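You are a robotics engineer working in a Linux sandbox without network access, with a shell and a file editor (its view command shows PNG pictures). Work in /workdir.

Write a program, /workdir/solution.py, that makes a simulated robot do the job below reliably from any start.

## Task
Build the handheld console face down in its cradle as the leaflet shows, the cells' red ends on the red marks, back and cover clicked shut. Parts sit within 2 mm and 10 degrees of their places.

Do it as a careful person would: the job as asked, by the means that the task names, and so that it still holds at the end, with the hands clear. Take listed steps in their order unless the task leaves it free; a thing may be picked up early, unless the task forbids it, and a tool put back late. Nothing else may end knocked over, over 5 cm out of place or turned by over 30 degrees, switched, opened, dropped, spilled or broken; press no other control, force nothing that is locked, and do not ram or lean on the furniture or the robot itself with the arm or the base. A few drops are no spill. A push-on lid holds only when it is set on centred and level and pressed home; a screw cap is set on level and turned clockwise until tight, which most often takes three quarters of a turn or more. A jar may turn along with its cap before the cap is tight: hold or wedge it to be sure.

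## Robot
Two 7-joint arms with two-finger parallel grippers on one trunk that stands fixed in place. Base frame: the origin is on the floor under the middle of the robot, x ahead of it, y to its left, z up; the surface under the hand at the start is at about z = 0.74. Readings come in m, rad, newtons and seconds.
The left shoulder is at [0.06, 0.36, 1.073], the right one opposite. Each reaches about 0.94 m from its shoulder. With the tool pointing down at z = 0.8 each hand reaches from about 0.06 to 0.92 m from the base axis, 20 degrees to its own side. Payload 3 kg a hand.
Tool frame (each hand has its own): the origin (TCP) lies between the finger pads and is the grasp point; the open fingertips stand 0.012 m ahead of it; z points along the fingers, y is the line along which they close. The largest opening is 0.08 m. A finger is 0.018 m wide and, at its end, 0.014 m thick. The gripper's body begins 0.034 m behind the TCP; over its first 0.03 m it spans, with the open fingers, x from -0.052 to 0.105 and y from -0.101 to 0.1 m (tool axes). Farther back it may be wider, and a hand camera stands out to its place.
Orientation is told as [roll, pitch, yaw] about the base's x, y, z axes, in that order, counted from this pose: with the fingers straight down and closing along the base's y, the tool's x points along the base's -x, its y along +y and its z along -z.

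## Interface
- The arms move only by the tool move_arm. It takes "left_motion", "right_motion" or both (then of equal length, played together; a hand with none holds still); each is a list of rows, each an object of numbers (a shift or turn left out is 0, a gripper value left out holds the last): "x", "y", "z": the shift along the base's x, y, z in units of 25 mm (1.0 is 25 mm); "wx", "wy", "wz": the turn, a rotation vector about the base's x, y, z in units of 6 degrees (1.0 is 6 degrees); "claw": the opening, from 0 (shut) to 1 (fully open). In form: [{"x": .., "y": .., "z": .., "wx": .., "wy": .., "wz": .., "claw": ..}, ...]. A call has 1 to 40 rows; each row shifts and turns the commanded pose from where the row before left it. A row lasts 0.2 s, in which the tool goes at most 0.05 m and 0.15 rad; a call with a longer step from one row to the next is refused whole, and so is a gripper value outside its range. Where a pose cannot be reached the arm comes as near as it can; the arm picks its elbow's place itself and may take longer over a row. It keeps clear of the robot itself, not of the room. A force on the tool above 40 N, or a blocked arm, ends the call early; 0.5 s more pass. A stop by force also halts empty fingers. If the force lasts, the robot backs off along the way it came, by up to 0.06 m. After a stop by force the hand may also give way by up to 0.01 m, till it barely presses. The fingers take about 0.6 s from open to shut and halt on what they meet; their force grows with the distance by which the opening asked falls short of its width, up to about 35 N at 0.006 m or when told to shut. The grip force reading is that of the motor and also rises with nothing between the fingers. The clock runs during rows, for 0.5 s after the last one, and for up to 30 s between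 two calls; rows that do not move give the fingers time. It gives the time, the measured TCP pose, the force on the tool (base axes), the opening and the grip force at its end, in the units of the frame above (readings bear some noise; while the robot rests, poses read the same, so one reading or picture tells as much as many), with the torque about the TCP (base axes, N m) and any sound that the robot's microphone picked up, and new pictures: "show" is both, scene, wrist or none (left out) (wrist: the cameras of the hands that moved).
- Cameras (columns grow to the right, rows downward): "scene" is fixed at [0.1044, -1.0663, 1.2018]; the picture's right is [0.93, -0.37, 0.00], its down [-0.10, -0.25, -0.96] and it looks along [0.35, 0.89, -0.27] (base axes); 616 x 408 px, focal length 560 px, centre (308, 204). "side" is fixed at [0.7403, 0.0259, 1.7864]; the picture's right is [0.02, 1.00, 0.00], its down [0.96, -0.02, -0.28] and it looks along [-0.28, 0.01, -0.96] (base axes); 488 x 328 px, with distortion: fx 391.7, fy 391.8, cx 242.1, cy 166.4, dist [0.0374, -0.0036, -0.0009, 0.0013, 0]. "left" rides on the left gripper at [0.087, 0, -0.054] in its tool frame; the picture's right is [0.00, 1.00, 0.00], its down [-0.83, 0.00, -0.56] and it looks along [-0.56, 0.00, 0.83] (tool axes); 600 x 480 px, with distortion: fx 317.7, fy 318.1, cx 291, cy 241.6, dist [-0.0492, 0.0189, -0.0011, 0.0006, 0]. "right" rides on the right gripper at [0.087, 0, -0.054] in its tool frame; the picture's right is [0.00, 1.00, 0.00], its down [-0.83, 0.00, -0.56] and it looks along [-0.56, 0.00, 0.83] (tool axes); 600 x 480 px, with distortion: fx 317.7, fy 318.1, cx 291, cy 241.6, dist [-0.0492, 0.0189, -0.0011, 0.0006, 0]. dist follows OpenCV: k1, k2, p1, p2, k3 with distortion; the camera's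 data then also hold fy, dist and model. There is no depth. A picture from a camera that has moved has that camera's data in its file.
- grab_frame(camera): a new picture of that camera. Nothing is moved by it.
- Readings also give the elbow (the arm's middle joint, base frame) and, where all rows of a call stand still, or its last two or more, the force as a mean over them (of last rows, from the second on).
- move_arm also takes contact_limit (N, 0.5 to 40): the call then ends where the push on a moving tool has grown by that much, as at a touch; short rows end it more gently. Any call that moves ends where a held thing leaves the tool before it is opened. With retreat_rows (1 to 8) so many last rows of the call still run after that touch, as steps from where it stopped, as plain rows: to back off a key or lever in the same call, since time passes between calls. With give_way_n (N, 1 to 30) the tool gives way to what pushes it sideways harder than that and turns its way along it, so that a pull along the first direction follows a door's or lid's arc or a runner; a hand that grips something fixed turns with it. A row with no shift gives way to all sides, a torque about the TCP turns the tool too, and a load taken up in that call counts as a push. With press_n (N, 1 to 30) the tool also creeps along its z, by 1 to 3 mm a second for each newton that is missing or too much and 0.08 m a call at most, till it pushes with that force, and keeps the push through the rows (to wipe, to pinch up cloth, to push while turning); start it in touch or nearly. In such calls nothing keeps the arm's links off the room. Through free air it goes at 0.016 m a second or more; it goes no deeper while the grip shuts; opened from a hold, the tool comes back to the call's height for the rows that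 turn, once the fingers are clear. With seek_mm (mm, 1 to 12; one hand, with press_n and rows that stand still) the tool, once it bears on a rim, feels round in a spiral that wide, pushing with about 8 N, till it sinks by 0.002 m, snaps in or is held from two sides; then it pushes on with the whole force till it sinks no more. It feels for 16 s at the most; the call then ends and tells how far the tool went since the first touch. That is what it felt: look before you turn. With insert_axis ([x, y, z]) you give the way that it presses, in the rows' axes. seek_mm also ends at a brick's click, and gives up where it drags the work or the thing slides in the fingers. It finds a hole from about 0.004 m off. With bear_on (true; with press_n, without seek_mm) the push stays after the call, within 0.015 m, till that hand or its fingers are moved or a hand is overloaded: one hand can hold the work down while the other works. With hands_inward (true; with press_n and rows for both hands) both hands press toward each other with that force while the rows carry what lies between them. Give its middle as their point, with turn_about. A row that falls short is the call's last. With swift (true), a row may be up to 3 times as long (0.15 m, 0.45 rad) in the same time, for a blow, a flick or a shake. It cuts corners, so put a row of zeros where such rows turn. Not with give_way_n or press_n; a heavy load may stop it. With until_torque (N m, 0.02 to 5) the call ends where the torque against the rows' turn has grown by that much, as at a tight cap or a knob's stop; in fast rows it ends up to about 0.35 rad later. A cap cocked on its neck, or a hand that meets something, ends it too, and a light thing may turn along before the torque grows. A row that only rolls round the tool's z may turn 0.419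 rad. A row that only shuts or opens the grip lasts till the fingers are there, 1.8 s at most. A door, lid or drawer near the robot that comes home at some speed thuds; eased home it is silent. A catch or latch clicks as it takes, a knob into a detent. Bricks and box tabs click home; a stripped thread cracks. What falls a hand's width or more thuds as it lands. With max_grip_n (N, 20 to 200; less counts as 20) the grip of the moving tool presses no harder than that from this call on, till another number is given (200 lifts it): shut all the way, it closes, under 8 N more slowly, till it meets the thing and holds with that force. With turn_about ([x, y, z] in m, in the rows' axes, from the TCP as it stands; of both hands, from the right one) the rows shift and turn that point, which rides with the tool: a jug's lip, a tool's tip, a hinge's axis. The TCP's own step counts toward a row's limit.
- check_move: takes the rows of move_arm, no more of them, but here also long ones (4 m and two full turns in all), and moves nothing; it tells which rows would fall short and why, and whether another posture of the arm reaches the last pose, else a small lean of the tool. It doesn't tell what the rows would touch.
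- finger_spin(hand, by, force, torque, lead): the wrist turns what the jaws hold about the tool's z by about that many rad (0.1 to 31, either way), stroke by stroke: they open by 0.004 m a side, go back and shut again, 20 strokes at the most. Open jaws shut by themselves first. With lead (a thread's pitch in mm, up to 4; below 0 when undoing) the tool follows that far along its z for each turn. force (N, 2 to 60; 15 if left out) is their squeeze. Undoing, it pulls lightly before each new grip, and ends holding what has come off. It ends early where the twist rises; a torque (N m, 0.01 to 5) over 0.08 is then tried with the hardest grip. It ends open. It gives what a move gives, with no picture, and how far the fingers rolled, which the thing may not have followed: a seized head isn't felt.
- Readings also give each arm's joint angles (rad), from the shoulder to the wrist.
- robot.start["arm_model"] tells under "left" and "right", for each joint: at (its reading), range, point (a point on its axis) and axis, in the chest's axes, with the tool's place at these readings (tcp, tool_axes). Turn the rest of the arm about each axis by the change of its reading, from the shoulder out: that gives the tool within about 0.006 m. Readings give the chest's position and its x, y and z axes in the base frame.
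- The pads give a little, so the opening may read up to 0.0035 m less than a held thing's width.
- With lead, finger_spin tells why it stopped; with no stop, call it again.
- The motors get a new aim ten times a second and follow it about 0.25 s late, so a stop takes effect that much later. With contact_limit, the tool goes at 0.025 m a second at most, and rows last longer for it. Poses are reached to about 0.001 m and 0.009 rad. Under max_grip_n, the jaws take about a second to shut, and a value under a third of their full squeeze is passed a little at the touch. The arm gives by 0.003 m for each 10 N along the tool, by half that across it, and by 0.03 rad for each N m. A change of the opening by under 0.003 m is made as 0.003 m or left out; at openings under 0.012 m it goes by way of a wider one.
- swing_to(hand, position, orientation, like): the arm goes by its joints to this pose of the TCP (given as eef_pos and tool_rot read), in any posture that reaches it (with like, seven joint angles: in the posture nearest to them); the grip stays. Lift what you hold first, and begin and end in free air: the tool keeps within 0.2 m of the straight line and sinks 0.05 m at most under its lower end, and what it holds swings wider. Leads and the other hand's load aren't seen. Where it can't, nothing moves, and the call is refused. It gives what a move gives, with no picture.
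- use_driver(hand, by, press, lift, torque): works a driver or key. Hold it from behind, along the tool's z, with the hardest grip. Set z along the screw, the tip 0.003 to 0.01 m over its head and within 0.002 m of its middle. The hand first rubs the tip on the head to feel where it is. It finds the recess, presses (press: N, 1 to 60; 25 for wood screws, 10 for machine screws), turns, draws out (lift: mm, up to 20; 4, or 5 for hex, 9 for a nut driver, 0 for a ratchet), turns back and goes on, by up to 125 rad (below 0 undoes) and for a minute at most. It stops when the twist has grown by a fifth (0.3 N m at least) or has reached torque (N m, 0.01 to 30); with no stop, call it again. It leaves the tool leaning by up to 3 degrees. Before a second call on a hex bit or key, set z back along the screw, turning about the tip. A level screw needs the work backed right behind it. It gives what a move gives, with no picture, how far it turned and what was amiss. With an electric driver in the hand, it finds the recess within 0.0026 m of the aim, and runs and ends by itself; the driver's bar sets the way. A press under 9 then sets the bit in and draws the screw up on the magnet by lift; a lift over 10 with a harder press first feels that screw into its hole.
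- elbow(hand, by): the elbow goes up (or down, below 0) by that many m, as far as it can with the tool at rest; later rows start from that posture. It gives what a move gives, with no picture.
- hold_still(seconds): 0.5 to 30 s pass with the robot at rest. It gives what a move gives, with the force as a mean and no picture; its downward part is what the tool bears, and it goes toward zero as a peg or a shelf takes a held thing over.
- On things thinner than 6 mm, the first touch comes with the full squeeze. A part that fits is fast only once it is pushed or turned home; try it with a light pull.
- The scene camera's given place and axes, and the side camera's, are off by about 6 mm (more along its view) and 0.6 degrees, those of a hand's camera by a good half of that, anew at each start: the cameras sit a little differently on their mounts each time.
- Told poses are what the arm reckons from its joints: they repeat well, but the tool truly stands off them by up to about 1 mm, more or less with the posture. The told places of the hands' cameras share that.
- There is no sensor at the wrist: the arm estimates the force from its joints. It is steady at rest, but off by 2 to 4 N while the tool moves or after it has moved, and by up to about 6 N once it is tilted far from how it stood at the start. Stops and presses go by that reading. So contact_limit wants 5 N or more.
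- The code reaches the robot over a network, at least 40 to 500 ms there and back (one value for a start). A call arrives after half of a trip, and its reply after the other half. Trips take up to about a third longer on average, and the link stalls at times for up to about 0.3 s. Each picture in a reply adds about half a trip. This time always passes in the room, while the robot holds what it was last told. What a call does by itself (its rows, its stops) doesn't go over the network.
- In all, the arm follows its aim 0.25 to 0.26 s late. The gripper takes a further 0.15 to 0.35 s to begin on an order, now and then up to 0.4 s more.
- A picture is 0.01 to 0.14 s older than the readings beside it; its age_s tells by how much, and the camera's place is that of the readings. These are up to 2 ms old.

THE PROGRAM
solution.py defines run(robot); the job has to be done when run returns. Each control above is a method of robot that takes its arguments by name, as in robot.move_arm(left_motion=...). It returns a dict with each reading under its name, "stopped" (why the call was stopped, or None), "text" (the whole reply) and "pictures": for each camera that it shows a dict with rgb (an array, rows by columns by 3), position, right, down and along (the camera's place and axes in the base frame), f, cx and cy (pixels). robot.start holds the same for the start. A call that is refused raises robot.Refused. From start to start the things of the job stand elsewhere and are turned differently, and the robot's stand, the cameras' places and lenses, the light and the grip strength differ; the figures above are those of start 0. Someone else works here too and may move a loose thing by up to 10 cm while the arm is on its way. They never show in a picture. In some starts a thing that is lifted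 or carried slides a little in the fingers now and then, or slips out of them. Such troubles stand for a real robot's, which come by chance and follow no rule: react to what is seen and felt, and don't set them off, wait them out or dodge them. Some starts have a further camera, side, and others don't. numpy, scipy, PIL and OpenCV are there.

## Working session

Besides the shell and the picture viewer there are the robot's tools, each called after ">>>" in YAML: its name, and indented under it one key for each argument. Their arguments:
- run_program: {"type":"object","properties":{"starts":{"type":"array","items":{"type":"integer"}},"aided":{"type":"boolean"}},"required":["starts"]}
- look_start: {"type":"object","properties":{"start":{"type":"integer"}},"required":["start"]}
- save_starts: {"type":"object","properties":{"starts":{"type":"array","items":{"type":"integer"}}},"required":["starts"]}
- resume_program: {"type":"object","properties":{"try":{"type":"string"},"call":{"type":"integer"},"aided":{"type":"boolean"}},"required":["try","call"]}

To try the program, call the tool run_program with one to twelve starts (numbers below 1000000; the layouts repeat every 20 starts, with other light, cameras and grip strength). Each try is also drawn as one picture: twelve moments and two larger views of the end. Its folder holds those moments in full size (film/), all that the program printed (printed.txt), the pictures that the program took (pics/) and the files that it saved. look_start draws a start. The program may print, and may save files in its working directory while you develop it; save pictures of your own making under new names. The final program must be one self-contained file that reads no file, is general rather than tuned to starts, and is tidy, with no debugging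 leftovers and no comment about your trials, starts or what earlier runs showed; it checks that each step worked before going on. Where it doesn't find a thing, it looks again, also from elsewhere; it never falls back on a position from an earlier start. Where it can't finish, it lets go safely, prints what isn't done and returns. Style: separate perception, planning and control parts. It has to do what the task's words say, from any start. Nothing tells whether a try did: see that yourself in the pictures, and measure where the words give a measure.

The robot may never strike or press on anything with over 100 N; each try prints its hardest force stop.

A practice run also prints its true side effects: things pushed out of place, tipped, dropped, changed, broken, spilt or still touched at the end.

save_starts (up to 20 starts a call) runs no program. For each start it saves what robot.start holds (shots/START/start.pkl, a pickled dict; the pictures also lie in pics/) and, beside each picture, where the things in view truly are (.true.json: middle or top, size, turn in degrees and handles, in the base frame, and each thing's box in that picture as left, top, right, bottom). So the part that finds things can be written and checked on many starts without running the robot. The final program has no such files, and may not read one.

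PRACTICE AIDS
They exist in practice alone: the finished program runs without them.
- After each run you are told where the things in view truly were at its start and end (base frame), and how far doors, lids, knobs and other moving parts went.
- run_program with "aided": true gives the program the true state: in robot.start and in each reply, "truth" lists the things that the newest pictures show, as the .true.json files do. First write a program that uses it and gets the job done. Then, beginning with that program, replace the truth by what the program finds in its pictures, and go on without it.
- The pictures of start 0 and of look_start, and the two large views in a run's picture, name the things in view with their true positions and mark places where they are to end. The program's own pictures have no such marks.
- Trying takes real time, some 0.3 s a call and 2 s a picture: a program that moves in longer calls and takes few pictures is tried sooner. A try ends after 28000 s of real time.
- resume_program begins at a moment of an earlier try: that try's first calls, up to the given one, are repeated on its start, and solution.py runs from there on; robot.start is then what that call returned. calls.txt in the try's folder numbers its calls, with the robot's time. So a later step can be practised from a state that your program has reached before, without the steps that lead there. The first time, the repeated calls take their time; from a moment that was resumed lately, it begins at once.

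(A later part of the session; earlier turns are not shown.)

```bash
cd /workdir; ls; wc -l src/*.py; cat src/f_plan.py
```

```text
data
exp
pics
runs
shots
solution.py
src
start0
tools
view
   215 src/a_geom.py
   182 src/b_models.py
    27 src/c_hand.py
   228 src/d_vision.py
    51 src/dev_kit.py
   134 src/dev_view.py
   429 src/e_find.py
   350 src/f_plan.py
   221 src/g_control.py
   185 src/h_scout.py
   222 src/i_job.py
  2244 total
from e_find import *

# ======================================================================
# Planning: reach, room, routes, viewpoints and grasps.
# ======================================================================

SHOULDER = dict(left=np.array([60.0, 360, 1073]), right=np.array([60.0, -360, 1073]))
MIDDLE_SWING = dict(left=-45.0, right=45.0)
NO_LOAD = np.empty((0, 3))


def bearing(side, hand):
    """The yaw at which the wrist would be in the middle of its range."""
    x, y, _ = hand[:3, 3] - SHOULDER[side]
    return np.degrees(np.arctan2(y, x)) + MIDDLE_SWING[side]


def swing(side, hand):
    """How far the wrist is turned from the middle of its range."""
    return wrap(yaw_of(hand @ DOWN) - bearing(side, hand))


def wrist_of(hand):
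    return carry(hand, (0, 0, -207))


def slack(side, hand):
    """The length of arm that is left over with the hand at this pose."""
    wrist = wrist_of(hand) - SHOULDER[side]
    along = wrist @ hand[:3, 2]
    return 708 - np.hypot(np.linalg.norm(wrist - along * hand[:3, 2]) - 88, along)


def in_reach(side, hand):
    return slack(side, hand) > 0 and abs(swing(side, hand)) < 150


def poses_between(side, start, end, step=40.0):
    """Poses on the straight way from start to end, turning the way round that the wrist allows."""
    yaws = [bearing(side, pose) + swing(side, pose) for pose in (start, end)]
    leans = [twist_between(np.eye(4), pose @ DOWN @ turn(EZ, -yaw)) for pose, yaw in zip((start, end), yaws)]
    change = leans[1] - leans[0]
    count = int(max(np.linalg.norm(change[:3]) / step,
                    (abs(yaws[1] - yaws[0]) + np.degrees(np.linalg.norm(change[3:]))) / (0.2 * step))) + 1
    return [nudged(np.eye(4), leans[0] + t * change) @ turn(EZ, yaws[0] + t * (yaws[1] - yaws[0])) @ DOWN
            for t in np.arange(1, count + 1) / count]


class Relief:
    """The height of whatever stands highest at each place of a square, with the solids grown by a margin."""

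    def __init__(self, solids, middle, half, cell, margin, headroom):
        self.corner, self.cell = np.array(middle[:2]) - half, cell
        self.heights = np.zeros((int(2 * half / cell) + 1,) * 2)
        for solid in solids:
            extent = abs(solid.pose[:2, :3]) @ (solid.half + margin)
            low, high = (np.clip(self.index(solid.pose[:2, 3] + s * extent) + (s > 0), 0, len(self.heights)) for s in SIDES)
            if (high > low).all():
                places = np.stack(np.mgrid[low[0]:high[0], low[1]:high[1], 0:1], -1)[:, :, 0] * cell + (*self.corner, 0)
                enter, leave = solid.pierce(places, EZ, margin)
                patch = self.heights[low[0]:high[0], low[1]:high[1]]
                np.maximum(patch, np.where(enter < leave, leave - margin + headroom, 0), out=patch)

    def index(self, places):
        return np.rint((places - self.corner) / self.cell).astype(int)

    def room(self, points):
        """By how much the points could sink together before one meets something."""
        i, j = np.clip(self.index(points[:, :2]), 0, len(self.heights) - 1).T
        return (points[:, 2] - self.heights[i, j]).min()


@lru_cache(maxsize=None)
def hand_skin(inner, outer):
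    """Points on the fingertips, and on the rest of the hand."""
    return (np.concatenate([s.skin(2) for s in fingertips(inner, outer)]),
            np.concatenate([s.skin(7) for s in shanks(outer)] + [s.skin(14) for s in PALM[:-2]]
                           + [s.skin(40) for s in PALM[-2:]]))


class Site:
    """The things on the bench, coarse all over and fine round one place, for trying the hand in."""

    def __init__(self, solids, middle=(0, 0), margin=1.0):
        self.solids, self.middle, self.margin = solids, middle, margin
        self.coarse = Relief(solids, (600, 0), 750, 3, 8, 2.5)

    @cached_property
    def fine(self):
        return Relief(self.solids, self.middle, 100, 0.5, self.margin, 0.6)

    def room(self, hand, inner, outer):
        """By how much the hand could sink while its fingers go from one opening to the other."""
        tips, rest = hand_skin(inner, outer)
        return min(self.fine.room(carry(hand, tips)), self.coarse.room(carry(hand, rest)))

    def headroom(self, hand, opening=FULL_OPENING, load=NO_LOAD):
        """By how much the travelling hand, with the points of its load, clears everything."""
        tips, rest = hand_skin(opening, opening)
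        return self.coarse.room(carry(hand, np.concatenate([tips[::5], rest, load])))

    def route(self, side, start, end, opening=FULL_OPENING, load=NO_LOAD):
        """Poses that lead from start to end: up as little as need be, across, and down."""
        detours = [[], [hand_pose((min(start[0, 3], end[0, 3]) - 120, (start[1, 3] + end[1, 3]) / 2, 0))]]
        low, high = sorted((start[2, 3], end[2, 3]))
        for rise, detour in sorted(product(range(0, 300, 10), detours), key=lambda o: o[0] + 60 * len(o[1])):
            heights = [max(pose[2, 3], low + rise) for pose in (start, end)]
            heights[1:1] = [max(heights)] * len(detour)
            stops = [shifted(pose, (z - pose[2, 3]) * EZ) for pose, z in zip([start, *detour, end], heights)]
            way = (pose for a, b in zip(stops, stops[1:]) for pose in [a] + poses_between(side, a, b, 20))
            if all(self.headroom(pose, opening, load) > 6 for pose in way):
                break
        return stops + [end]

    def in_sight(self, target, eye):
        return not any(s.hides(target, eye) for s in self.solids if s.distance(target) > 8)


def looking(target, distance, yaw, pitch):
    """The hand's pose that has the target in the middle of its camera's picture."""
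    hand = hand_pose((0, 0, 0), yaw, pitch)
    return shifted(hand, target - carry(hand @ LENS, (0, 0, distance)))


def viewpoints(side, site, hand, target, distance, count, spread=0.0):
    """Hand poses that show the target: first from above, then from sides as unlike as little turning allows."""
    options, chosen = [], []
    for yaw, pitch in product(range(0, 360, 20), (34, 22, 8, -8, -22)):
        for farther in (0, 25, 60):
            pose = looking(target, distance + farther, yaw, pitch)
            if in_reach(side, pose) and site.headroom(pose) > 5 and site.in_sight(target, carry(pose, LENS[:3, 3])):
                cramp = max(0, 350 - np.linalg.norm((wrist_of(pose) - SHOULDER[side])[:2]))
                options.append((pose, 0.4 * farther + 30 * (pitch < -10) + 0.2 * cramp))
                break

    def axis(pose):
        return (pose @ LENS)[:3, 2]

    def unlike(pose):
        return min(np.degrees(np.arccos(min(1.0, axis(pose) @ axis(c)))) + spread * gap_between(pose, c)[1] for c in chosen)

    def worth(pose, fault):
        effort = abs(swing(side, pose) - swing(side, (chosen or [hand])[-1]))
        if not chosen:
            return -np.degrees(np.arccos(min(1.0, -axis(pose)[2]))) - 0.08 * effort - fault
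        return unlike(pose) - 0.12 * effort - fault

    while options and len(chosen) < count:
        chosen.append(max(options, key=lambda option: worth(*option))[0])
        options = [(pose, fault) for pose, fault in options if unlike(pose) > 11]
    return chosen


Transfer = namedtuple('Transfer', 'seats side hold grasp opening goal drop')
SEATING_PITCHES = (0, -5, 5, -10, 10, -15, 15, -22, 22, -30, 30)


def released(hold):
    """The opening that lets go of a part."""
    return max(hold.width + 3.6, 13.0)


def release_room(site, hand, hold):
    """By how much the hand could sink while it lets go; the fingers may overshoot their opening."""
    return site.room(hand, hold.width, released(hold) + 4) - 0.5


def grasp_at(hold, angle, pitch, spot, slide=0.0):
    """The hand's pose in the part's axes, at the least bite on a spot of the faces, which slides across the pad."""
    back = np.array([np.sin(np.radians(pitch)), np.cos(np.radians(pitch))]) + 1e-9
    border = min((hold.half * np.sign(back) - spot) / back)
    return (hold.base @ turn(EZ, angle) @ hand_pose((spot[0], 0, spot[1]), 0, pitch)
            @ frame((slide, 0, hold.bite - border - TIP)))


def set_on(part, pose, place):
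    """The pose shifted so that the part stands just over the place."""
    return shifted(pose, place - np.r_[carry(pose, part.middle)[:2], carry(pose, part.skin)[:, 2].min() - 0.4])


def strain(side, hand):
    """A cost that grows as the arm nears the end of its reach or its wrist's range."""
    return max(0, 30 - slack(side, hand)) / 30 + max(0, abs(swing(side, hand)) - 120) / 30


class Planner:
    """Plans how a part gets from where it lies into its seat, or to a better place to be taken from.

    It keeps the fingers a margin from the fixed things and the boxes, and shuns the hand's poses that have failed.
    """

    def __init__(self, bench, part, pose, side, boxes, margin, failed):
        self.bench, self.part, self.pose, self.side, self.failed = bench, part, pose, side, failed
        self.solids = bench.fixed() + boxes
        self.around = Site(self.solids, pose[:3, 3], margin)
        self.with_part = Site(part.shape.placed(pose), pose[:3, 3])
        self.seat = bench.shell @ part.seat

    @cached_property
    def seat_grasps(self):
        """(cost, side, hold, grasp, room) of the grasps with which the part can be let go over its seat."""
        site, found = Site(self.bench.fixed(), self.seat[:3, 3]), []
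        for hold in (hold for hold in self.part.holds[:2] if hold.from_above):
            for angle, pitch, slide in product(hold.angles, SEATING_PITCHES, hold.slides):
                grasp = grasp_at(hold, angle, pitch, (slide, 0))
                sides = [side for side in SHOULDER if in_reach(side, self.seat @ grasp)]
                if sides:
                    room = release_room(site, self.seat @ grasp, hold)
                    cost = max(0, -room) + 0.22 * abs(pitch) + 0.03 * abs(slide) - 0.2 * np.clip(room, 0, hold.extra)
                    found += [(cost + strain(side, self.seat @ grasp), side, hold, grasp, room) for side in sides]
        return sorted(found, key=lambda f: f[0])

    def take(self, pose, hold, grasp, spare):
        """The grasp, made deeper by up to the spare length, and the opening to approach with; or None."""
        def room(deeper, opening):
            hand = pose @ grasp @ frame(deeper * EZ)
            skin = carry(inverse(hand) @ pose, self.part.skin)
            if any(tip.distance(skin).min() < 0.4 for tip in fingertips(hold.width + 2, opening)):
                return -np.inf
            return min(self.around.room(hand, hold.width, opening), self.with_part.room(hand, opening, opening))

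        if any(np.less(gap_between(pose @ grasp, hand), (5, 14)).all() for hand in self.failed):
            return None
        for opening in (min(FULL_OPENING, hold.width + 9), hold.width + 4):
            if room(0, opening) >= -hold.graze:
                deeper = np.clip(min(spare, room(0, opening)), 0, hold.extra)
                return grasp @ frame(deeper * EZ * (room(deeper, opening) > -0.01)), opening
        return None

    def transfers(self, places, leeway, lean):
        """The ways to go on with the part, the best first. If it leans by more than so much, it is set upright first."""
        if tilt_of(self.pose) < lean:
            yield from islice(self.seatings(leeway), 6)
        for place in places():
            yield from islice(self.restagings(place), 3)
        if tilt_of(self.pose) < 30:
            yield from islice(self.seatings(15), 12)

    def seatings(self, leeway):
        """Transfers straight into the seat that cost at most the leeway more than the best grasp, the best first."""
        options = []
        for cost, side, hold, grasp, room in self.seat_grasps:
            if cost < self.seat_grasps[0][0] + leeway and len(options) < 1500:
                for way in self.part.ways:
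                    hand = self.pose @ way @ grasp
                    if hand[2, 2] < -0.8 and in_reach(side, hand):
                        effort = 0.003 * abs(swing(side, hand) - swing(side, self.seat @ grasp)) + 0.3 * (side != self.side)
                        options.append((cost + effort + strain(side, hand) + 0.03 * tilt_of(hand @ DOWN), side, hold, grasp, room, way))
        for _, side, hold, grasp, room, way in sorted(options, key=lambda o: o[0]):
            taken = self.take(self.pose @ way, hold, grasp, room)
            if taken:
                yield Transfer(True, side, hold, way @ taken[0], taken[1], self.part.seat @ inverse(way), max(0, -room))

    def restagings(self, place):
        """Transfers that set the part down at the place as nearly upright as can be, the best first."""
        site, options, hull = Site(self.solids, place), [], self.part.shape.hull
        puts = np.arange(-54, 61, 6)
        ups = np.array([hand_pose((0, 0, 0), 0, put)[2, :3] for put in puts])
        tips, rest = hand_skin(0, 0)
        depths = np.maximum((-tips @ ups.T).max(0) - 2, (-rest @ ups.T).max(0) + 2.5)
        for hold, (angle, pitch) in ((h, way) for h in self.part.holds for way in product(h.angles, range(-180, 180, 6))):
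            axes = hold.base @ hand_pose((0, 0, 0), angle, pitch)
            lean, roll = tilt_of(self.pose @ axes @ DOWN), abs(self.pose[2] @ axes[:, 1])
            if lean < 56 and roll < 0.6:
                up = ups @ axes[:3, :3].T
                lies = np.degrees(np.arccos(np.clip((up @ self.part.ways[:, :3, 2].T).max(1), -1, 1)))
                floor = (up @ hull.T).min(1)
                costs = 0.1 * lies + 5 * (up @ self.part.middle - floor) / self.part.shape.radius + 0.02 * (lean + abs(puts)) + 4 * roll
                for spot, slide in product(hold.spots, (0, -3, 3, -6, 6)):
                    grasp = grasp_at(hold, angle, pitch, spot, slide)
                    extra = 0.06 * abs(slide) + 1.7 * abs(spot).sum() / self.part.shape.radius
                    clear = [k for k in np.argsort(costs) if up[k] @ grasp[:3, 3] - floor[k] > depths[k]]
                    options += [(costs[k] + extra, puts[k], hold, grasp) for k in clear[:3]]
        for _, put, hold, grasp in sorted(options, key=lambda o: o[0]):
            sides = [side for side in sorted(SHOULDER, key=lambda s: s != self.side) if in_reach(side, self.pose @ grasp)]
            if sides and self.take(self.pose, hold, grasp, 0):
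                for side in sorted(sides, key=lambda s: strain(s, self.pose @ grasp)):
                    transfer = self.set_down(site, side, hold, grasp, put, place)
                    if transfer:
                        yield transfer

    def rescues(self, place):
        """Transfers that take the part by whatever the fingers can reach of it, and set it down as it is at the place."""
        options, middle = [], carry(self.pose, self.part.middle)
        for hold in self.part.nips:
            for angle, pitch in product(hold.angles, range(-180, 180, 12)):
                axes = self.pose @ hold.base @ hand_pose((0, 0, 0), angle, pitch)
                lean, roll = tilt_of(axes @ DOWN), abs(axes[2, 1])
                for spot, slide in product(hold.spots, (0, -4, 4, -7, 7)) if lean < 46 and roll < 0.6 else ():
                    grasp = grasp_at(hold, angle, pitch, spot, slide)
                    lever = np.linalg.norm((carry(self.pose @ hold.base @ turn(EZ, angle), (spot[0], 0, spot[1])) - middle)[:2])
                    options.append((0.02 * lean + 2 * roll + 0.1 * abs(slide) + 0.05 * lever + 2 / (1 + hold.width), hold, grasp))
        goal = set_on(self.part, self.pose, place)
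        for _, hold, grasp in sorted(options, key=lambda o: o[0]):
            sides = [side for side in SHOULDER if in_reach(side, self.pose @ grasp) and in_reach(side, goal @ grasp)]
            taken = sides and self.take(self.pose, hold, grasp, hold.extra)
            if taken:
                side = min(sides, key=lambda s: strain(s, self.pose @ grasp) + 0.3 * (s != self.side))
                yield Transfer(False, side, hold, *taken, inverse(self.bench.shell) @ goal, 0)

    def set_down(self, site, side, hold, grasp, pitch, place):
        """The transfer that ends with the hand at this pitch and the part on the place, turned as for its seat; or None."""
        def goal_at(yaw):
            return set_on(self.part, hand_pose((0, 0, 0), yaw, pitch) @ inverse(grasp), place)

        def awkwardness(goal):
            turned = min(abs(wrap(yaw_of(goal @ way) - yaw_of(self.seat))) for way in self.part.ways[:4])
            return strain(side, goal @ grasp) + 0.003 * (turned + abs(swing(side, goal @ grasp) - swing(side, self.pose @ grasp)))

        for goal in sorted((g for g in map(goal_at, range(0, 360, 15)) if in_reach(side, g @ grasp)), key=awkwardness):
            room = site.room(goal @ grasp, hold.width, released(hold))
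            if room > -1.0 - hold.graze and site.fine.room(carry(goal, self.part.skin)) > -1:
                deeper, opening = self.take(self.pose, hold, grasp, room)
                return Transfer(False, side, hold, deeper, opening, inverse(self.bench.shell) @ goal, max(0, -room))
        return None


def is_obstructed(bench, part, transfer):
    """Whether a loose thing is in the way of the part or the hand where the transfer ends."""
    goal, hold = bench.shell @ transfer.goal, transfer.hold
    site = Site(bench.boxes, goal[:3, 3])
    return not transfer.seats and min(site.fine.room(carry(goal, part.skin)),
                                      site.room(goal @ transfer.grasp, hold.width, released(hold))) < -1


def pressing(bench, part, sides):
    """The side and pose of a shut hand on the middle of the seated part that has room to sink, and that room."""
    seat = bench.shell @ part.seat
    site, top = Site(bench.fixed(), seat[:3, 3], 1.5), carry(seat, (part.crown + TIP) * EZ)
    hands = [hand_pose(top, yaw_of(seat) + yaw) for yaw in range(0, 360, 180 if part.lodges else 15)]

    def cost(side, hand, room):
        return strain(side, hand) + 0.002 * abs(swing(side, hand)) + 0.3 * (side != sides[0]) - min(2, room)

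    return min(((side, hand, site.room(hand, 0, 0)) for side in sides for hand in hands), key=lambda option: cost(*option))


def free_places(bench, sides, near, radius=0.0):
    """Places on the board that the arms reach well, those with room to spare for this radius and near a point first."""
    solids = bench.boxes + bench.console_screens() + bench.placed([LEAFLET])
    places = carry(bench.cradle, [(x, y, BOARD) for x in range(-150, 80, 10) for y in range(-300, 301, 10)])
    room = np.min([solid.distance(places + 3 * EZ) for solid in solids], 0)
    far = np.max([np.linalg.norm((places - SHOULDER[side])[:, :2], axis=1) for side in sides], 0)
    way = sum(np.linalg.norm(places - point, axis=1) for point in (bench.cradle[:3, 3], near))
    worth = np.minimum(room, max(70, radius + 15)) - np.maximum(far - 700, 0) - 0.02 * way
    chosen = []
    for place in places[np.argsort(-worth)[:400]]:
        if all(np.linalg.norm(place - other) > 45 for other in chosen):
            chosen.append(place)
    return chosen[:4]
```

```bash
cd /workdir; cat src/i_job.py
```

```text
from h_scout import *

# ======================================================================
# Control: the job.
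# ======================================================================

TABLE_HEIGHT = 740.0
GRIP_FORCE, TOUCH_FORCE, HARDEST_PRESS = 20, 7, 29


class Fitter:
    """Gets one part into its seat. `place` and `expected` tell where and how it should be lying."""

    def __init__(self, scout, part):
        self.scout, self.crew, self.bench, self.part = scout, scout.crew, scout.bench, part
        self.place = self.expected = None
        self.moves = self.presses = 0
        self.clicked, self.failed = False, []

    def step(self):
        """Looks where the part is and does the next thing that it needs; tells whether it needs no more."""
        pose = self.look()
        self.expect(pose)
        lodges = self.part.lodges
        if self.is_seated(pose):
            return True
        if self.is_over_seat(pose, 5, 10, 50) and self.moves and (self.presses < 2 or self.clicked):
            self.press(home=lodges and self.is_over_seat(pose, 2, 1.2 * lodges + 1.6, 9))
        else:
            self.carry_out(pose, self.plan(pose))
        return False

    def expect(self, pose):
        self.place, self.expected = carry(pose, self.part.middle), pose

    def look(self):
        """The part's pose. If it was put into its seat, or fell near that, it is sought there first."""
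        put_in = self.expected is not None and self.is_over_seat(self.expected, 3, 10, 15)
        fell_near = self.expected is None and self.moves and apart(self.place, carry(self.bench.shell, self.part.seat[:3, 3])) < 25
        pose = self.scout.look_at_seat(self.part, 0.3 if put_in else 0.43) if put_in or fell_near else None
        if pose is None:
            pose = self.scout.find(self.part, self.place, self.expected, self.moves > 0, bool(self.failed))
        return pose

    def is_over_seat(self, pose, across, height, angle):
        """Whether the part at this pose is within so much of its seat."""
        seat = self.bench.shell @ self.part.seat
        x, y, z = carry(pose, self.part.middle) - carry(seat, self.part.middle)
        return np.hypot(x, y) < across and -3 < z < height and self.part.angle_between(seat, pose) < angle

    def is_seated(self, pose):
        """A click tells better than a picture that a part is right down; so does a press on one that seemed proud."""
        if self.part.lodges:
            return self.clicked and self.is_over_seat(pose, 2, 1.4 if self.presses < 2 else 3, 9)
        return self.is_over_seat(pose, 1.8, 1.4 if self.presses else 0.9, 8)

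    def plan(self, pose):
        """The best transfer that the arm can follow."""
        bench, part = self.bench, self.part
        leeway, lean = 1.5 + 2 * max(0, self.moves - 1), 30 if self.moves and part.shape.radius > 30 else 5

        def places():
            return free_places(bench, SHOULDER, self.place, part.shape.radius)

        rounds = [(bench.boxes, 2.5 + min(2, len(self.failed)), False), (bench.boxes, 1.0, False),
                  (bench.boxes, 0.8, True), ([], 1.0, False), ([], 0.3, True)]
        for boxes, margin, rescue in rounds[2 * (len(self.failed) % 3 == 2):]:
            planner = Planner(bench, part, pose, self.crew.arm.side, boxes, margin, self.failed)
            transfers = planner.rescues(places()[0]) if rescue else planner.transfers(places, leeway, lean)
            for transfer in (t for t in islice(transfers, 20) if not is_obstructed(bench, part, t)):
                arm = self.crew.use(transfer.side)
                take, put = pose @ transfer.grasp, bench.shell @ transfer.goal @ transfer.grasp
                over = [shifted(hand, 40 * EZ) for hand in (take, put)]
                if arm.can_follow([over[0], take, *over, shifted(put, transfer.drop * EZ)]):
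                    log('  plan', 'SEAT' if transfer.seats else 'rescue' if rescue else 'restage', arm.side, 'w', round(transfer.hold.width, 1), 'open', round(transfer.opening, 1), 'lean %.0f>%.0f' % (tilt_of(take @ DOWN), tilt_of(put @ DOWN)), 'yaw %.0f>%.0f' % (yaw_of(take @ DOWN), yaw_of(put @ DOWN)), 'drop %.1f' % transfer.drop, 'tcp', transfer.grasp[:3, 3].round(1), 'noboxes' * (boxes is not self.bench.boxes), 'tight' * (margin < 2))  #dev
                    return transfer
                log('  cannot follow', arm.side)  #dev
        self.failed = []
        raise Setback('no grasp was found')

    def carry_out(self, pose, transfer):
        part, lying = self.part, self.part.shape.placed(pose)
        if transfer.seats:
            views = self.scout.close_pair(shifted(self.bench.shell @ transfer.goal @ transfer.grasp, transfer.drop * EZ), lying)
            keep('shell', part=part.name, views=views)  #dev
            if not self.bench.follow_shell(views, lying) and not self.bench.on_console(self.place):
                raise Setback('the console is not seen in its cradle')
        else:
            self.scout.look_down(carry(self.bench.shell @ transfer.goal, part.middle), 160 + part.shape.radius, lying)
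            if is_obstructed(self.bench, part, transfer):
                raise Setback('the place is taken')
        self.crew.use(transfer.side)
        self.failed.append(pose @ transfer.grasp)
        pose, held = self.take(pose, transfer)
        self.failed = []
        try:
            held, first_seen = self.lift(transfer.hold, held)
            self.put(transfer, held, first_seen)
        except Setback:
            self.put_back(pose, transfer.hold, held)
            raise

    def take(self, pose, transfer):
        """Closes the fingers on the part; gives the pose in which it lay and its pose in the hand."""
        arm, part, hold = self.crew.arm, self.part, transfer.hold
        views = self.scout.close_pair(pose @ transfer.grasp, part.shape.placed(pose))
        before = pose  #dev
        pose, support = pose_beside(views, part, pose, self.bench.blockers(self.place, part.shape.radius))
        log('   refined', tw(before, pose), '%.2f' % support); keep('pair', part=part.name, views=views, pose=pose, before=before)  #dev
        if support < 0.22:
            self.expected = None
            raise Setback('the part is not where it was')
        hand = pose @ transfer.grasp
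        arm.move(shifted(hand, (arm.aim[2, 3] - hand[2, 3]) * EZ), opening=transfer.opening, rest=4)
        if not arm.move(hand, step=2, contact_limit=TOUCH_FORCE):
            raise Setback('the fingers met something on their way down')
        arm.settle(hand, np.zeros(3), (0.9, 0.35))
        held = shifted(inverse(transfer.grasp), carry(inverse(arm.pose), hand[:3, 3]) * (1, 0, 1))
        arm.grip(hold.closing, max_grip_n=GRIP_FORCE)
        log('   gripped %.1f of %.1f' % (arm.opening, hold.width), arm.reply[arm.side + '_gripper_force'])  #dev
        if not -4.5 < arm.opening - hold.width < 1.5:
            arm.let_go(max(transfer.opening, arm.opening + 4))
            raise Setback('the fingers did not close on the part')
        self.scout.emptied.append(self.place)
        self.moves, self.presses, self.clicked = self.moves + 1, 0, False
        return pose, held

    def route_with(self, held, end):
        return self.crew.route(self.crew.arm.aim, end, self.crew.arm.opening, carry(held, self.part.skin[::3]))

    def carry_along(self, hold, route, step):
        if not self.crew.arm.move(*route, step=step, look=True) or self.crew.arm.has_lost(hold.width):
            raise Setback('the part did not get where it should')

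    def lift(self, hold, held):
        """Lifts the part; gives its pose in the hand, and how that looks to the check for sliding."""
        arm = self.crew.arm
        self.carry_along(hold, [shifted(arm.aim, 18 * EZ)], 6)
        view = arm.view()
        seen, support = as_gripped(view, self.part, hold, held)
        log('   lifted', tw(held, seen), '%.2f' % support, '%.1f' % arm.opening); keep('lifted', part=self.part.name, views=[view], pose=view.hand @ seen, held=held)  #dev
        return seen, as_carried(view, self.part, hold, seen)[0]

    def check_hold(self, hold, held, first_seen):
        view = self.crew.arm.view()
        seen, support = as_carried(view, self.part, hold, held)
        log('   hover', tw(first_seen, seen), '%.2f' % support, '%.1f' % self.crew.arm.opening); keep('hover', part=self.part.name, views=[view], pose=view.hand @ seen, held=held)  #dev
        if shift_of(self.part, first_seen, seen) > 0.87 or shift_of(self.part, held, seen) > 1.4:
            raise Setback('the part has slid in the fingers')

    def put(self, transfer, held, first_seen):
        """Brings the held part to its goal and lets go of it."""
        arm, part, hold, goal = self.crew.arm, self.part, transfer.hold, self.bench.shell @ transfer.goal
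        site, hand, lodges = Site(self.bench.fixed(), goal[:3, 3]), goal @ inverse(held), transfer.seats * part.lodges
        drop = max(lodges, 1.5 * bool(lodges) - release_room(site, hand, hold))
        entry = max(drop, 0.3 - site.fine.room(carry(goal, part.skin)))
        self.carry_along(hold, self.route_with(held, shifted(hand, (entry + 5) * EZ)), 25)
        if transfer.seats:
            self.check_hold(hold, held, first_seen)
            arm.settle(shifted(hand, entry * EZ), held[:3, 3], (0.25, 0.4))
            self.check_hold(hold, held, first_seen)
        if entry > drop + 0.5 or not transfer.seats:
            arm.move(shifted(hand, drop * EZ), step=1.5, contact_limit=TOUCH_FORCE)
        log('   down', tw(hand, arm.pose), arm.force, 'entry %.1f drop %.1f' % (entry, drop))  #dev
        if transfer.seats and arm.pose[2, 3] > hand[2, 3] + drop + 2:
            raise Setback('the part did not go in')
        self.expect(goal)
        arm.let_go(released(hold))

    def put_back(self, pose, hold, held):
        """Sets the part down where it lay, or on the board if that was in the console; or notes where it fell."""
        arm, part = self.crew.arm, self.part
        if not arm.has_lost(hold.width):
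            if self.bench.on_console(pose[:3, 3]):
                pose = set_on(part, pose, free_places(self.bench, [arm.side], self.place, part.shape.radius)[0])
            hand = pose @ inverse(held)
            if not arm.move(*self.route_with(held, shifted(hand, 14 * EZ)), step=25) and not arm.has_lost(hold.width):
                arm.move(*self.route_with(held, shifted(hand, 14 * EZ)), step=25)
        if arm.has_lost(hold.width):
            x, y, _ = place = carry(arm.pose @ held, part.middle)
            self.place, self.expected = np.array([x, y, self.bench.ground(place) + part.middle[2]]), None
        else:
            arm.move(shifted(arm.aim, (hand[2, 3] - arm.aim[2, 3]) * EZ), step=1.5, contact_limit=TOUCH_FORCE)
            self.expect(arm.pose @ held)
            arm.let_go(released(hold))

    def press(self, home):
        """Touches the part down with shut fingertips. To get it home, they push ever harder till it clicks."""
        side, hand, room = pressing(self.bench, self.part, self.crew.sides())
        arm, top = self.crew.use(side), carry(self.expected, self.part.shape.hull)[:, 2].max()
        self.presses += 1
        self.crew.go(shifted(hand, (top + 16 + TIP - hand[2, 3]) * EZ), self.part.shape.placed(self.expected))
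        arm.grip(0)
        arm.rise(-10, step=3)
        clicks, free = arm.clicks, arm.force[2]
        arm.move(shifted(hand, -min(room, 1.5) * EZ), step=1.5, contact_limit=TOUCH_FORCE)
        log('   touched', tw(hand, arm.pose)[:3], arm.force)  #dev
        push = 0.0
        for _ in range(9 if home or arm.clicks > clicks else 0):
            push = arm.bear_down(min(2.5, 0.3 * (HARDEST_PRESS - push))) - free
            log('   pressed %.1f' % push, tw(hand, arm.pose)[:3], arm.force)  #dev
            if push > (12 if self.clicked or arm.clicks > clicks else HARDEST_PRESS - 3):
                break
        self.clicked |= arm.clicks > clicks
        arm.rise(30)
        self.expect(self.bench.shell @ self.part.seat)


def run(robot):
    crew, parts = Crew(robot, TABLE_HEIGHT), kit()
    scout, seated = Scout(crew), crew.bench.seated
    try:
        DEV['bench'] = crew.bench  #dev
        crew.persist(scout.get_bearings, 3, 'find the bench')
        for part in parts:
            log(part.name.upper()); save_state(scout, len(seated))  #dev
            crew.persist(Fitter(scout, part).step, 24, f'seat the {part.name}')
            seated.append(part)
        print('The console is built.')
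    except DeadEnd as dead_end:
        print(f'Stopped: {dead_end}. Not fitted: {", ".join(part.name for part in parts[len(seated):])}.')
    crew.stand_clear()
```

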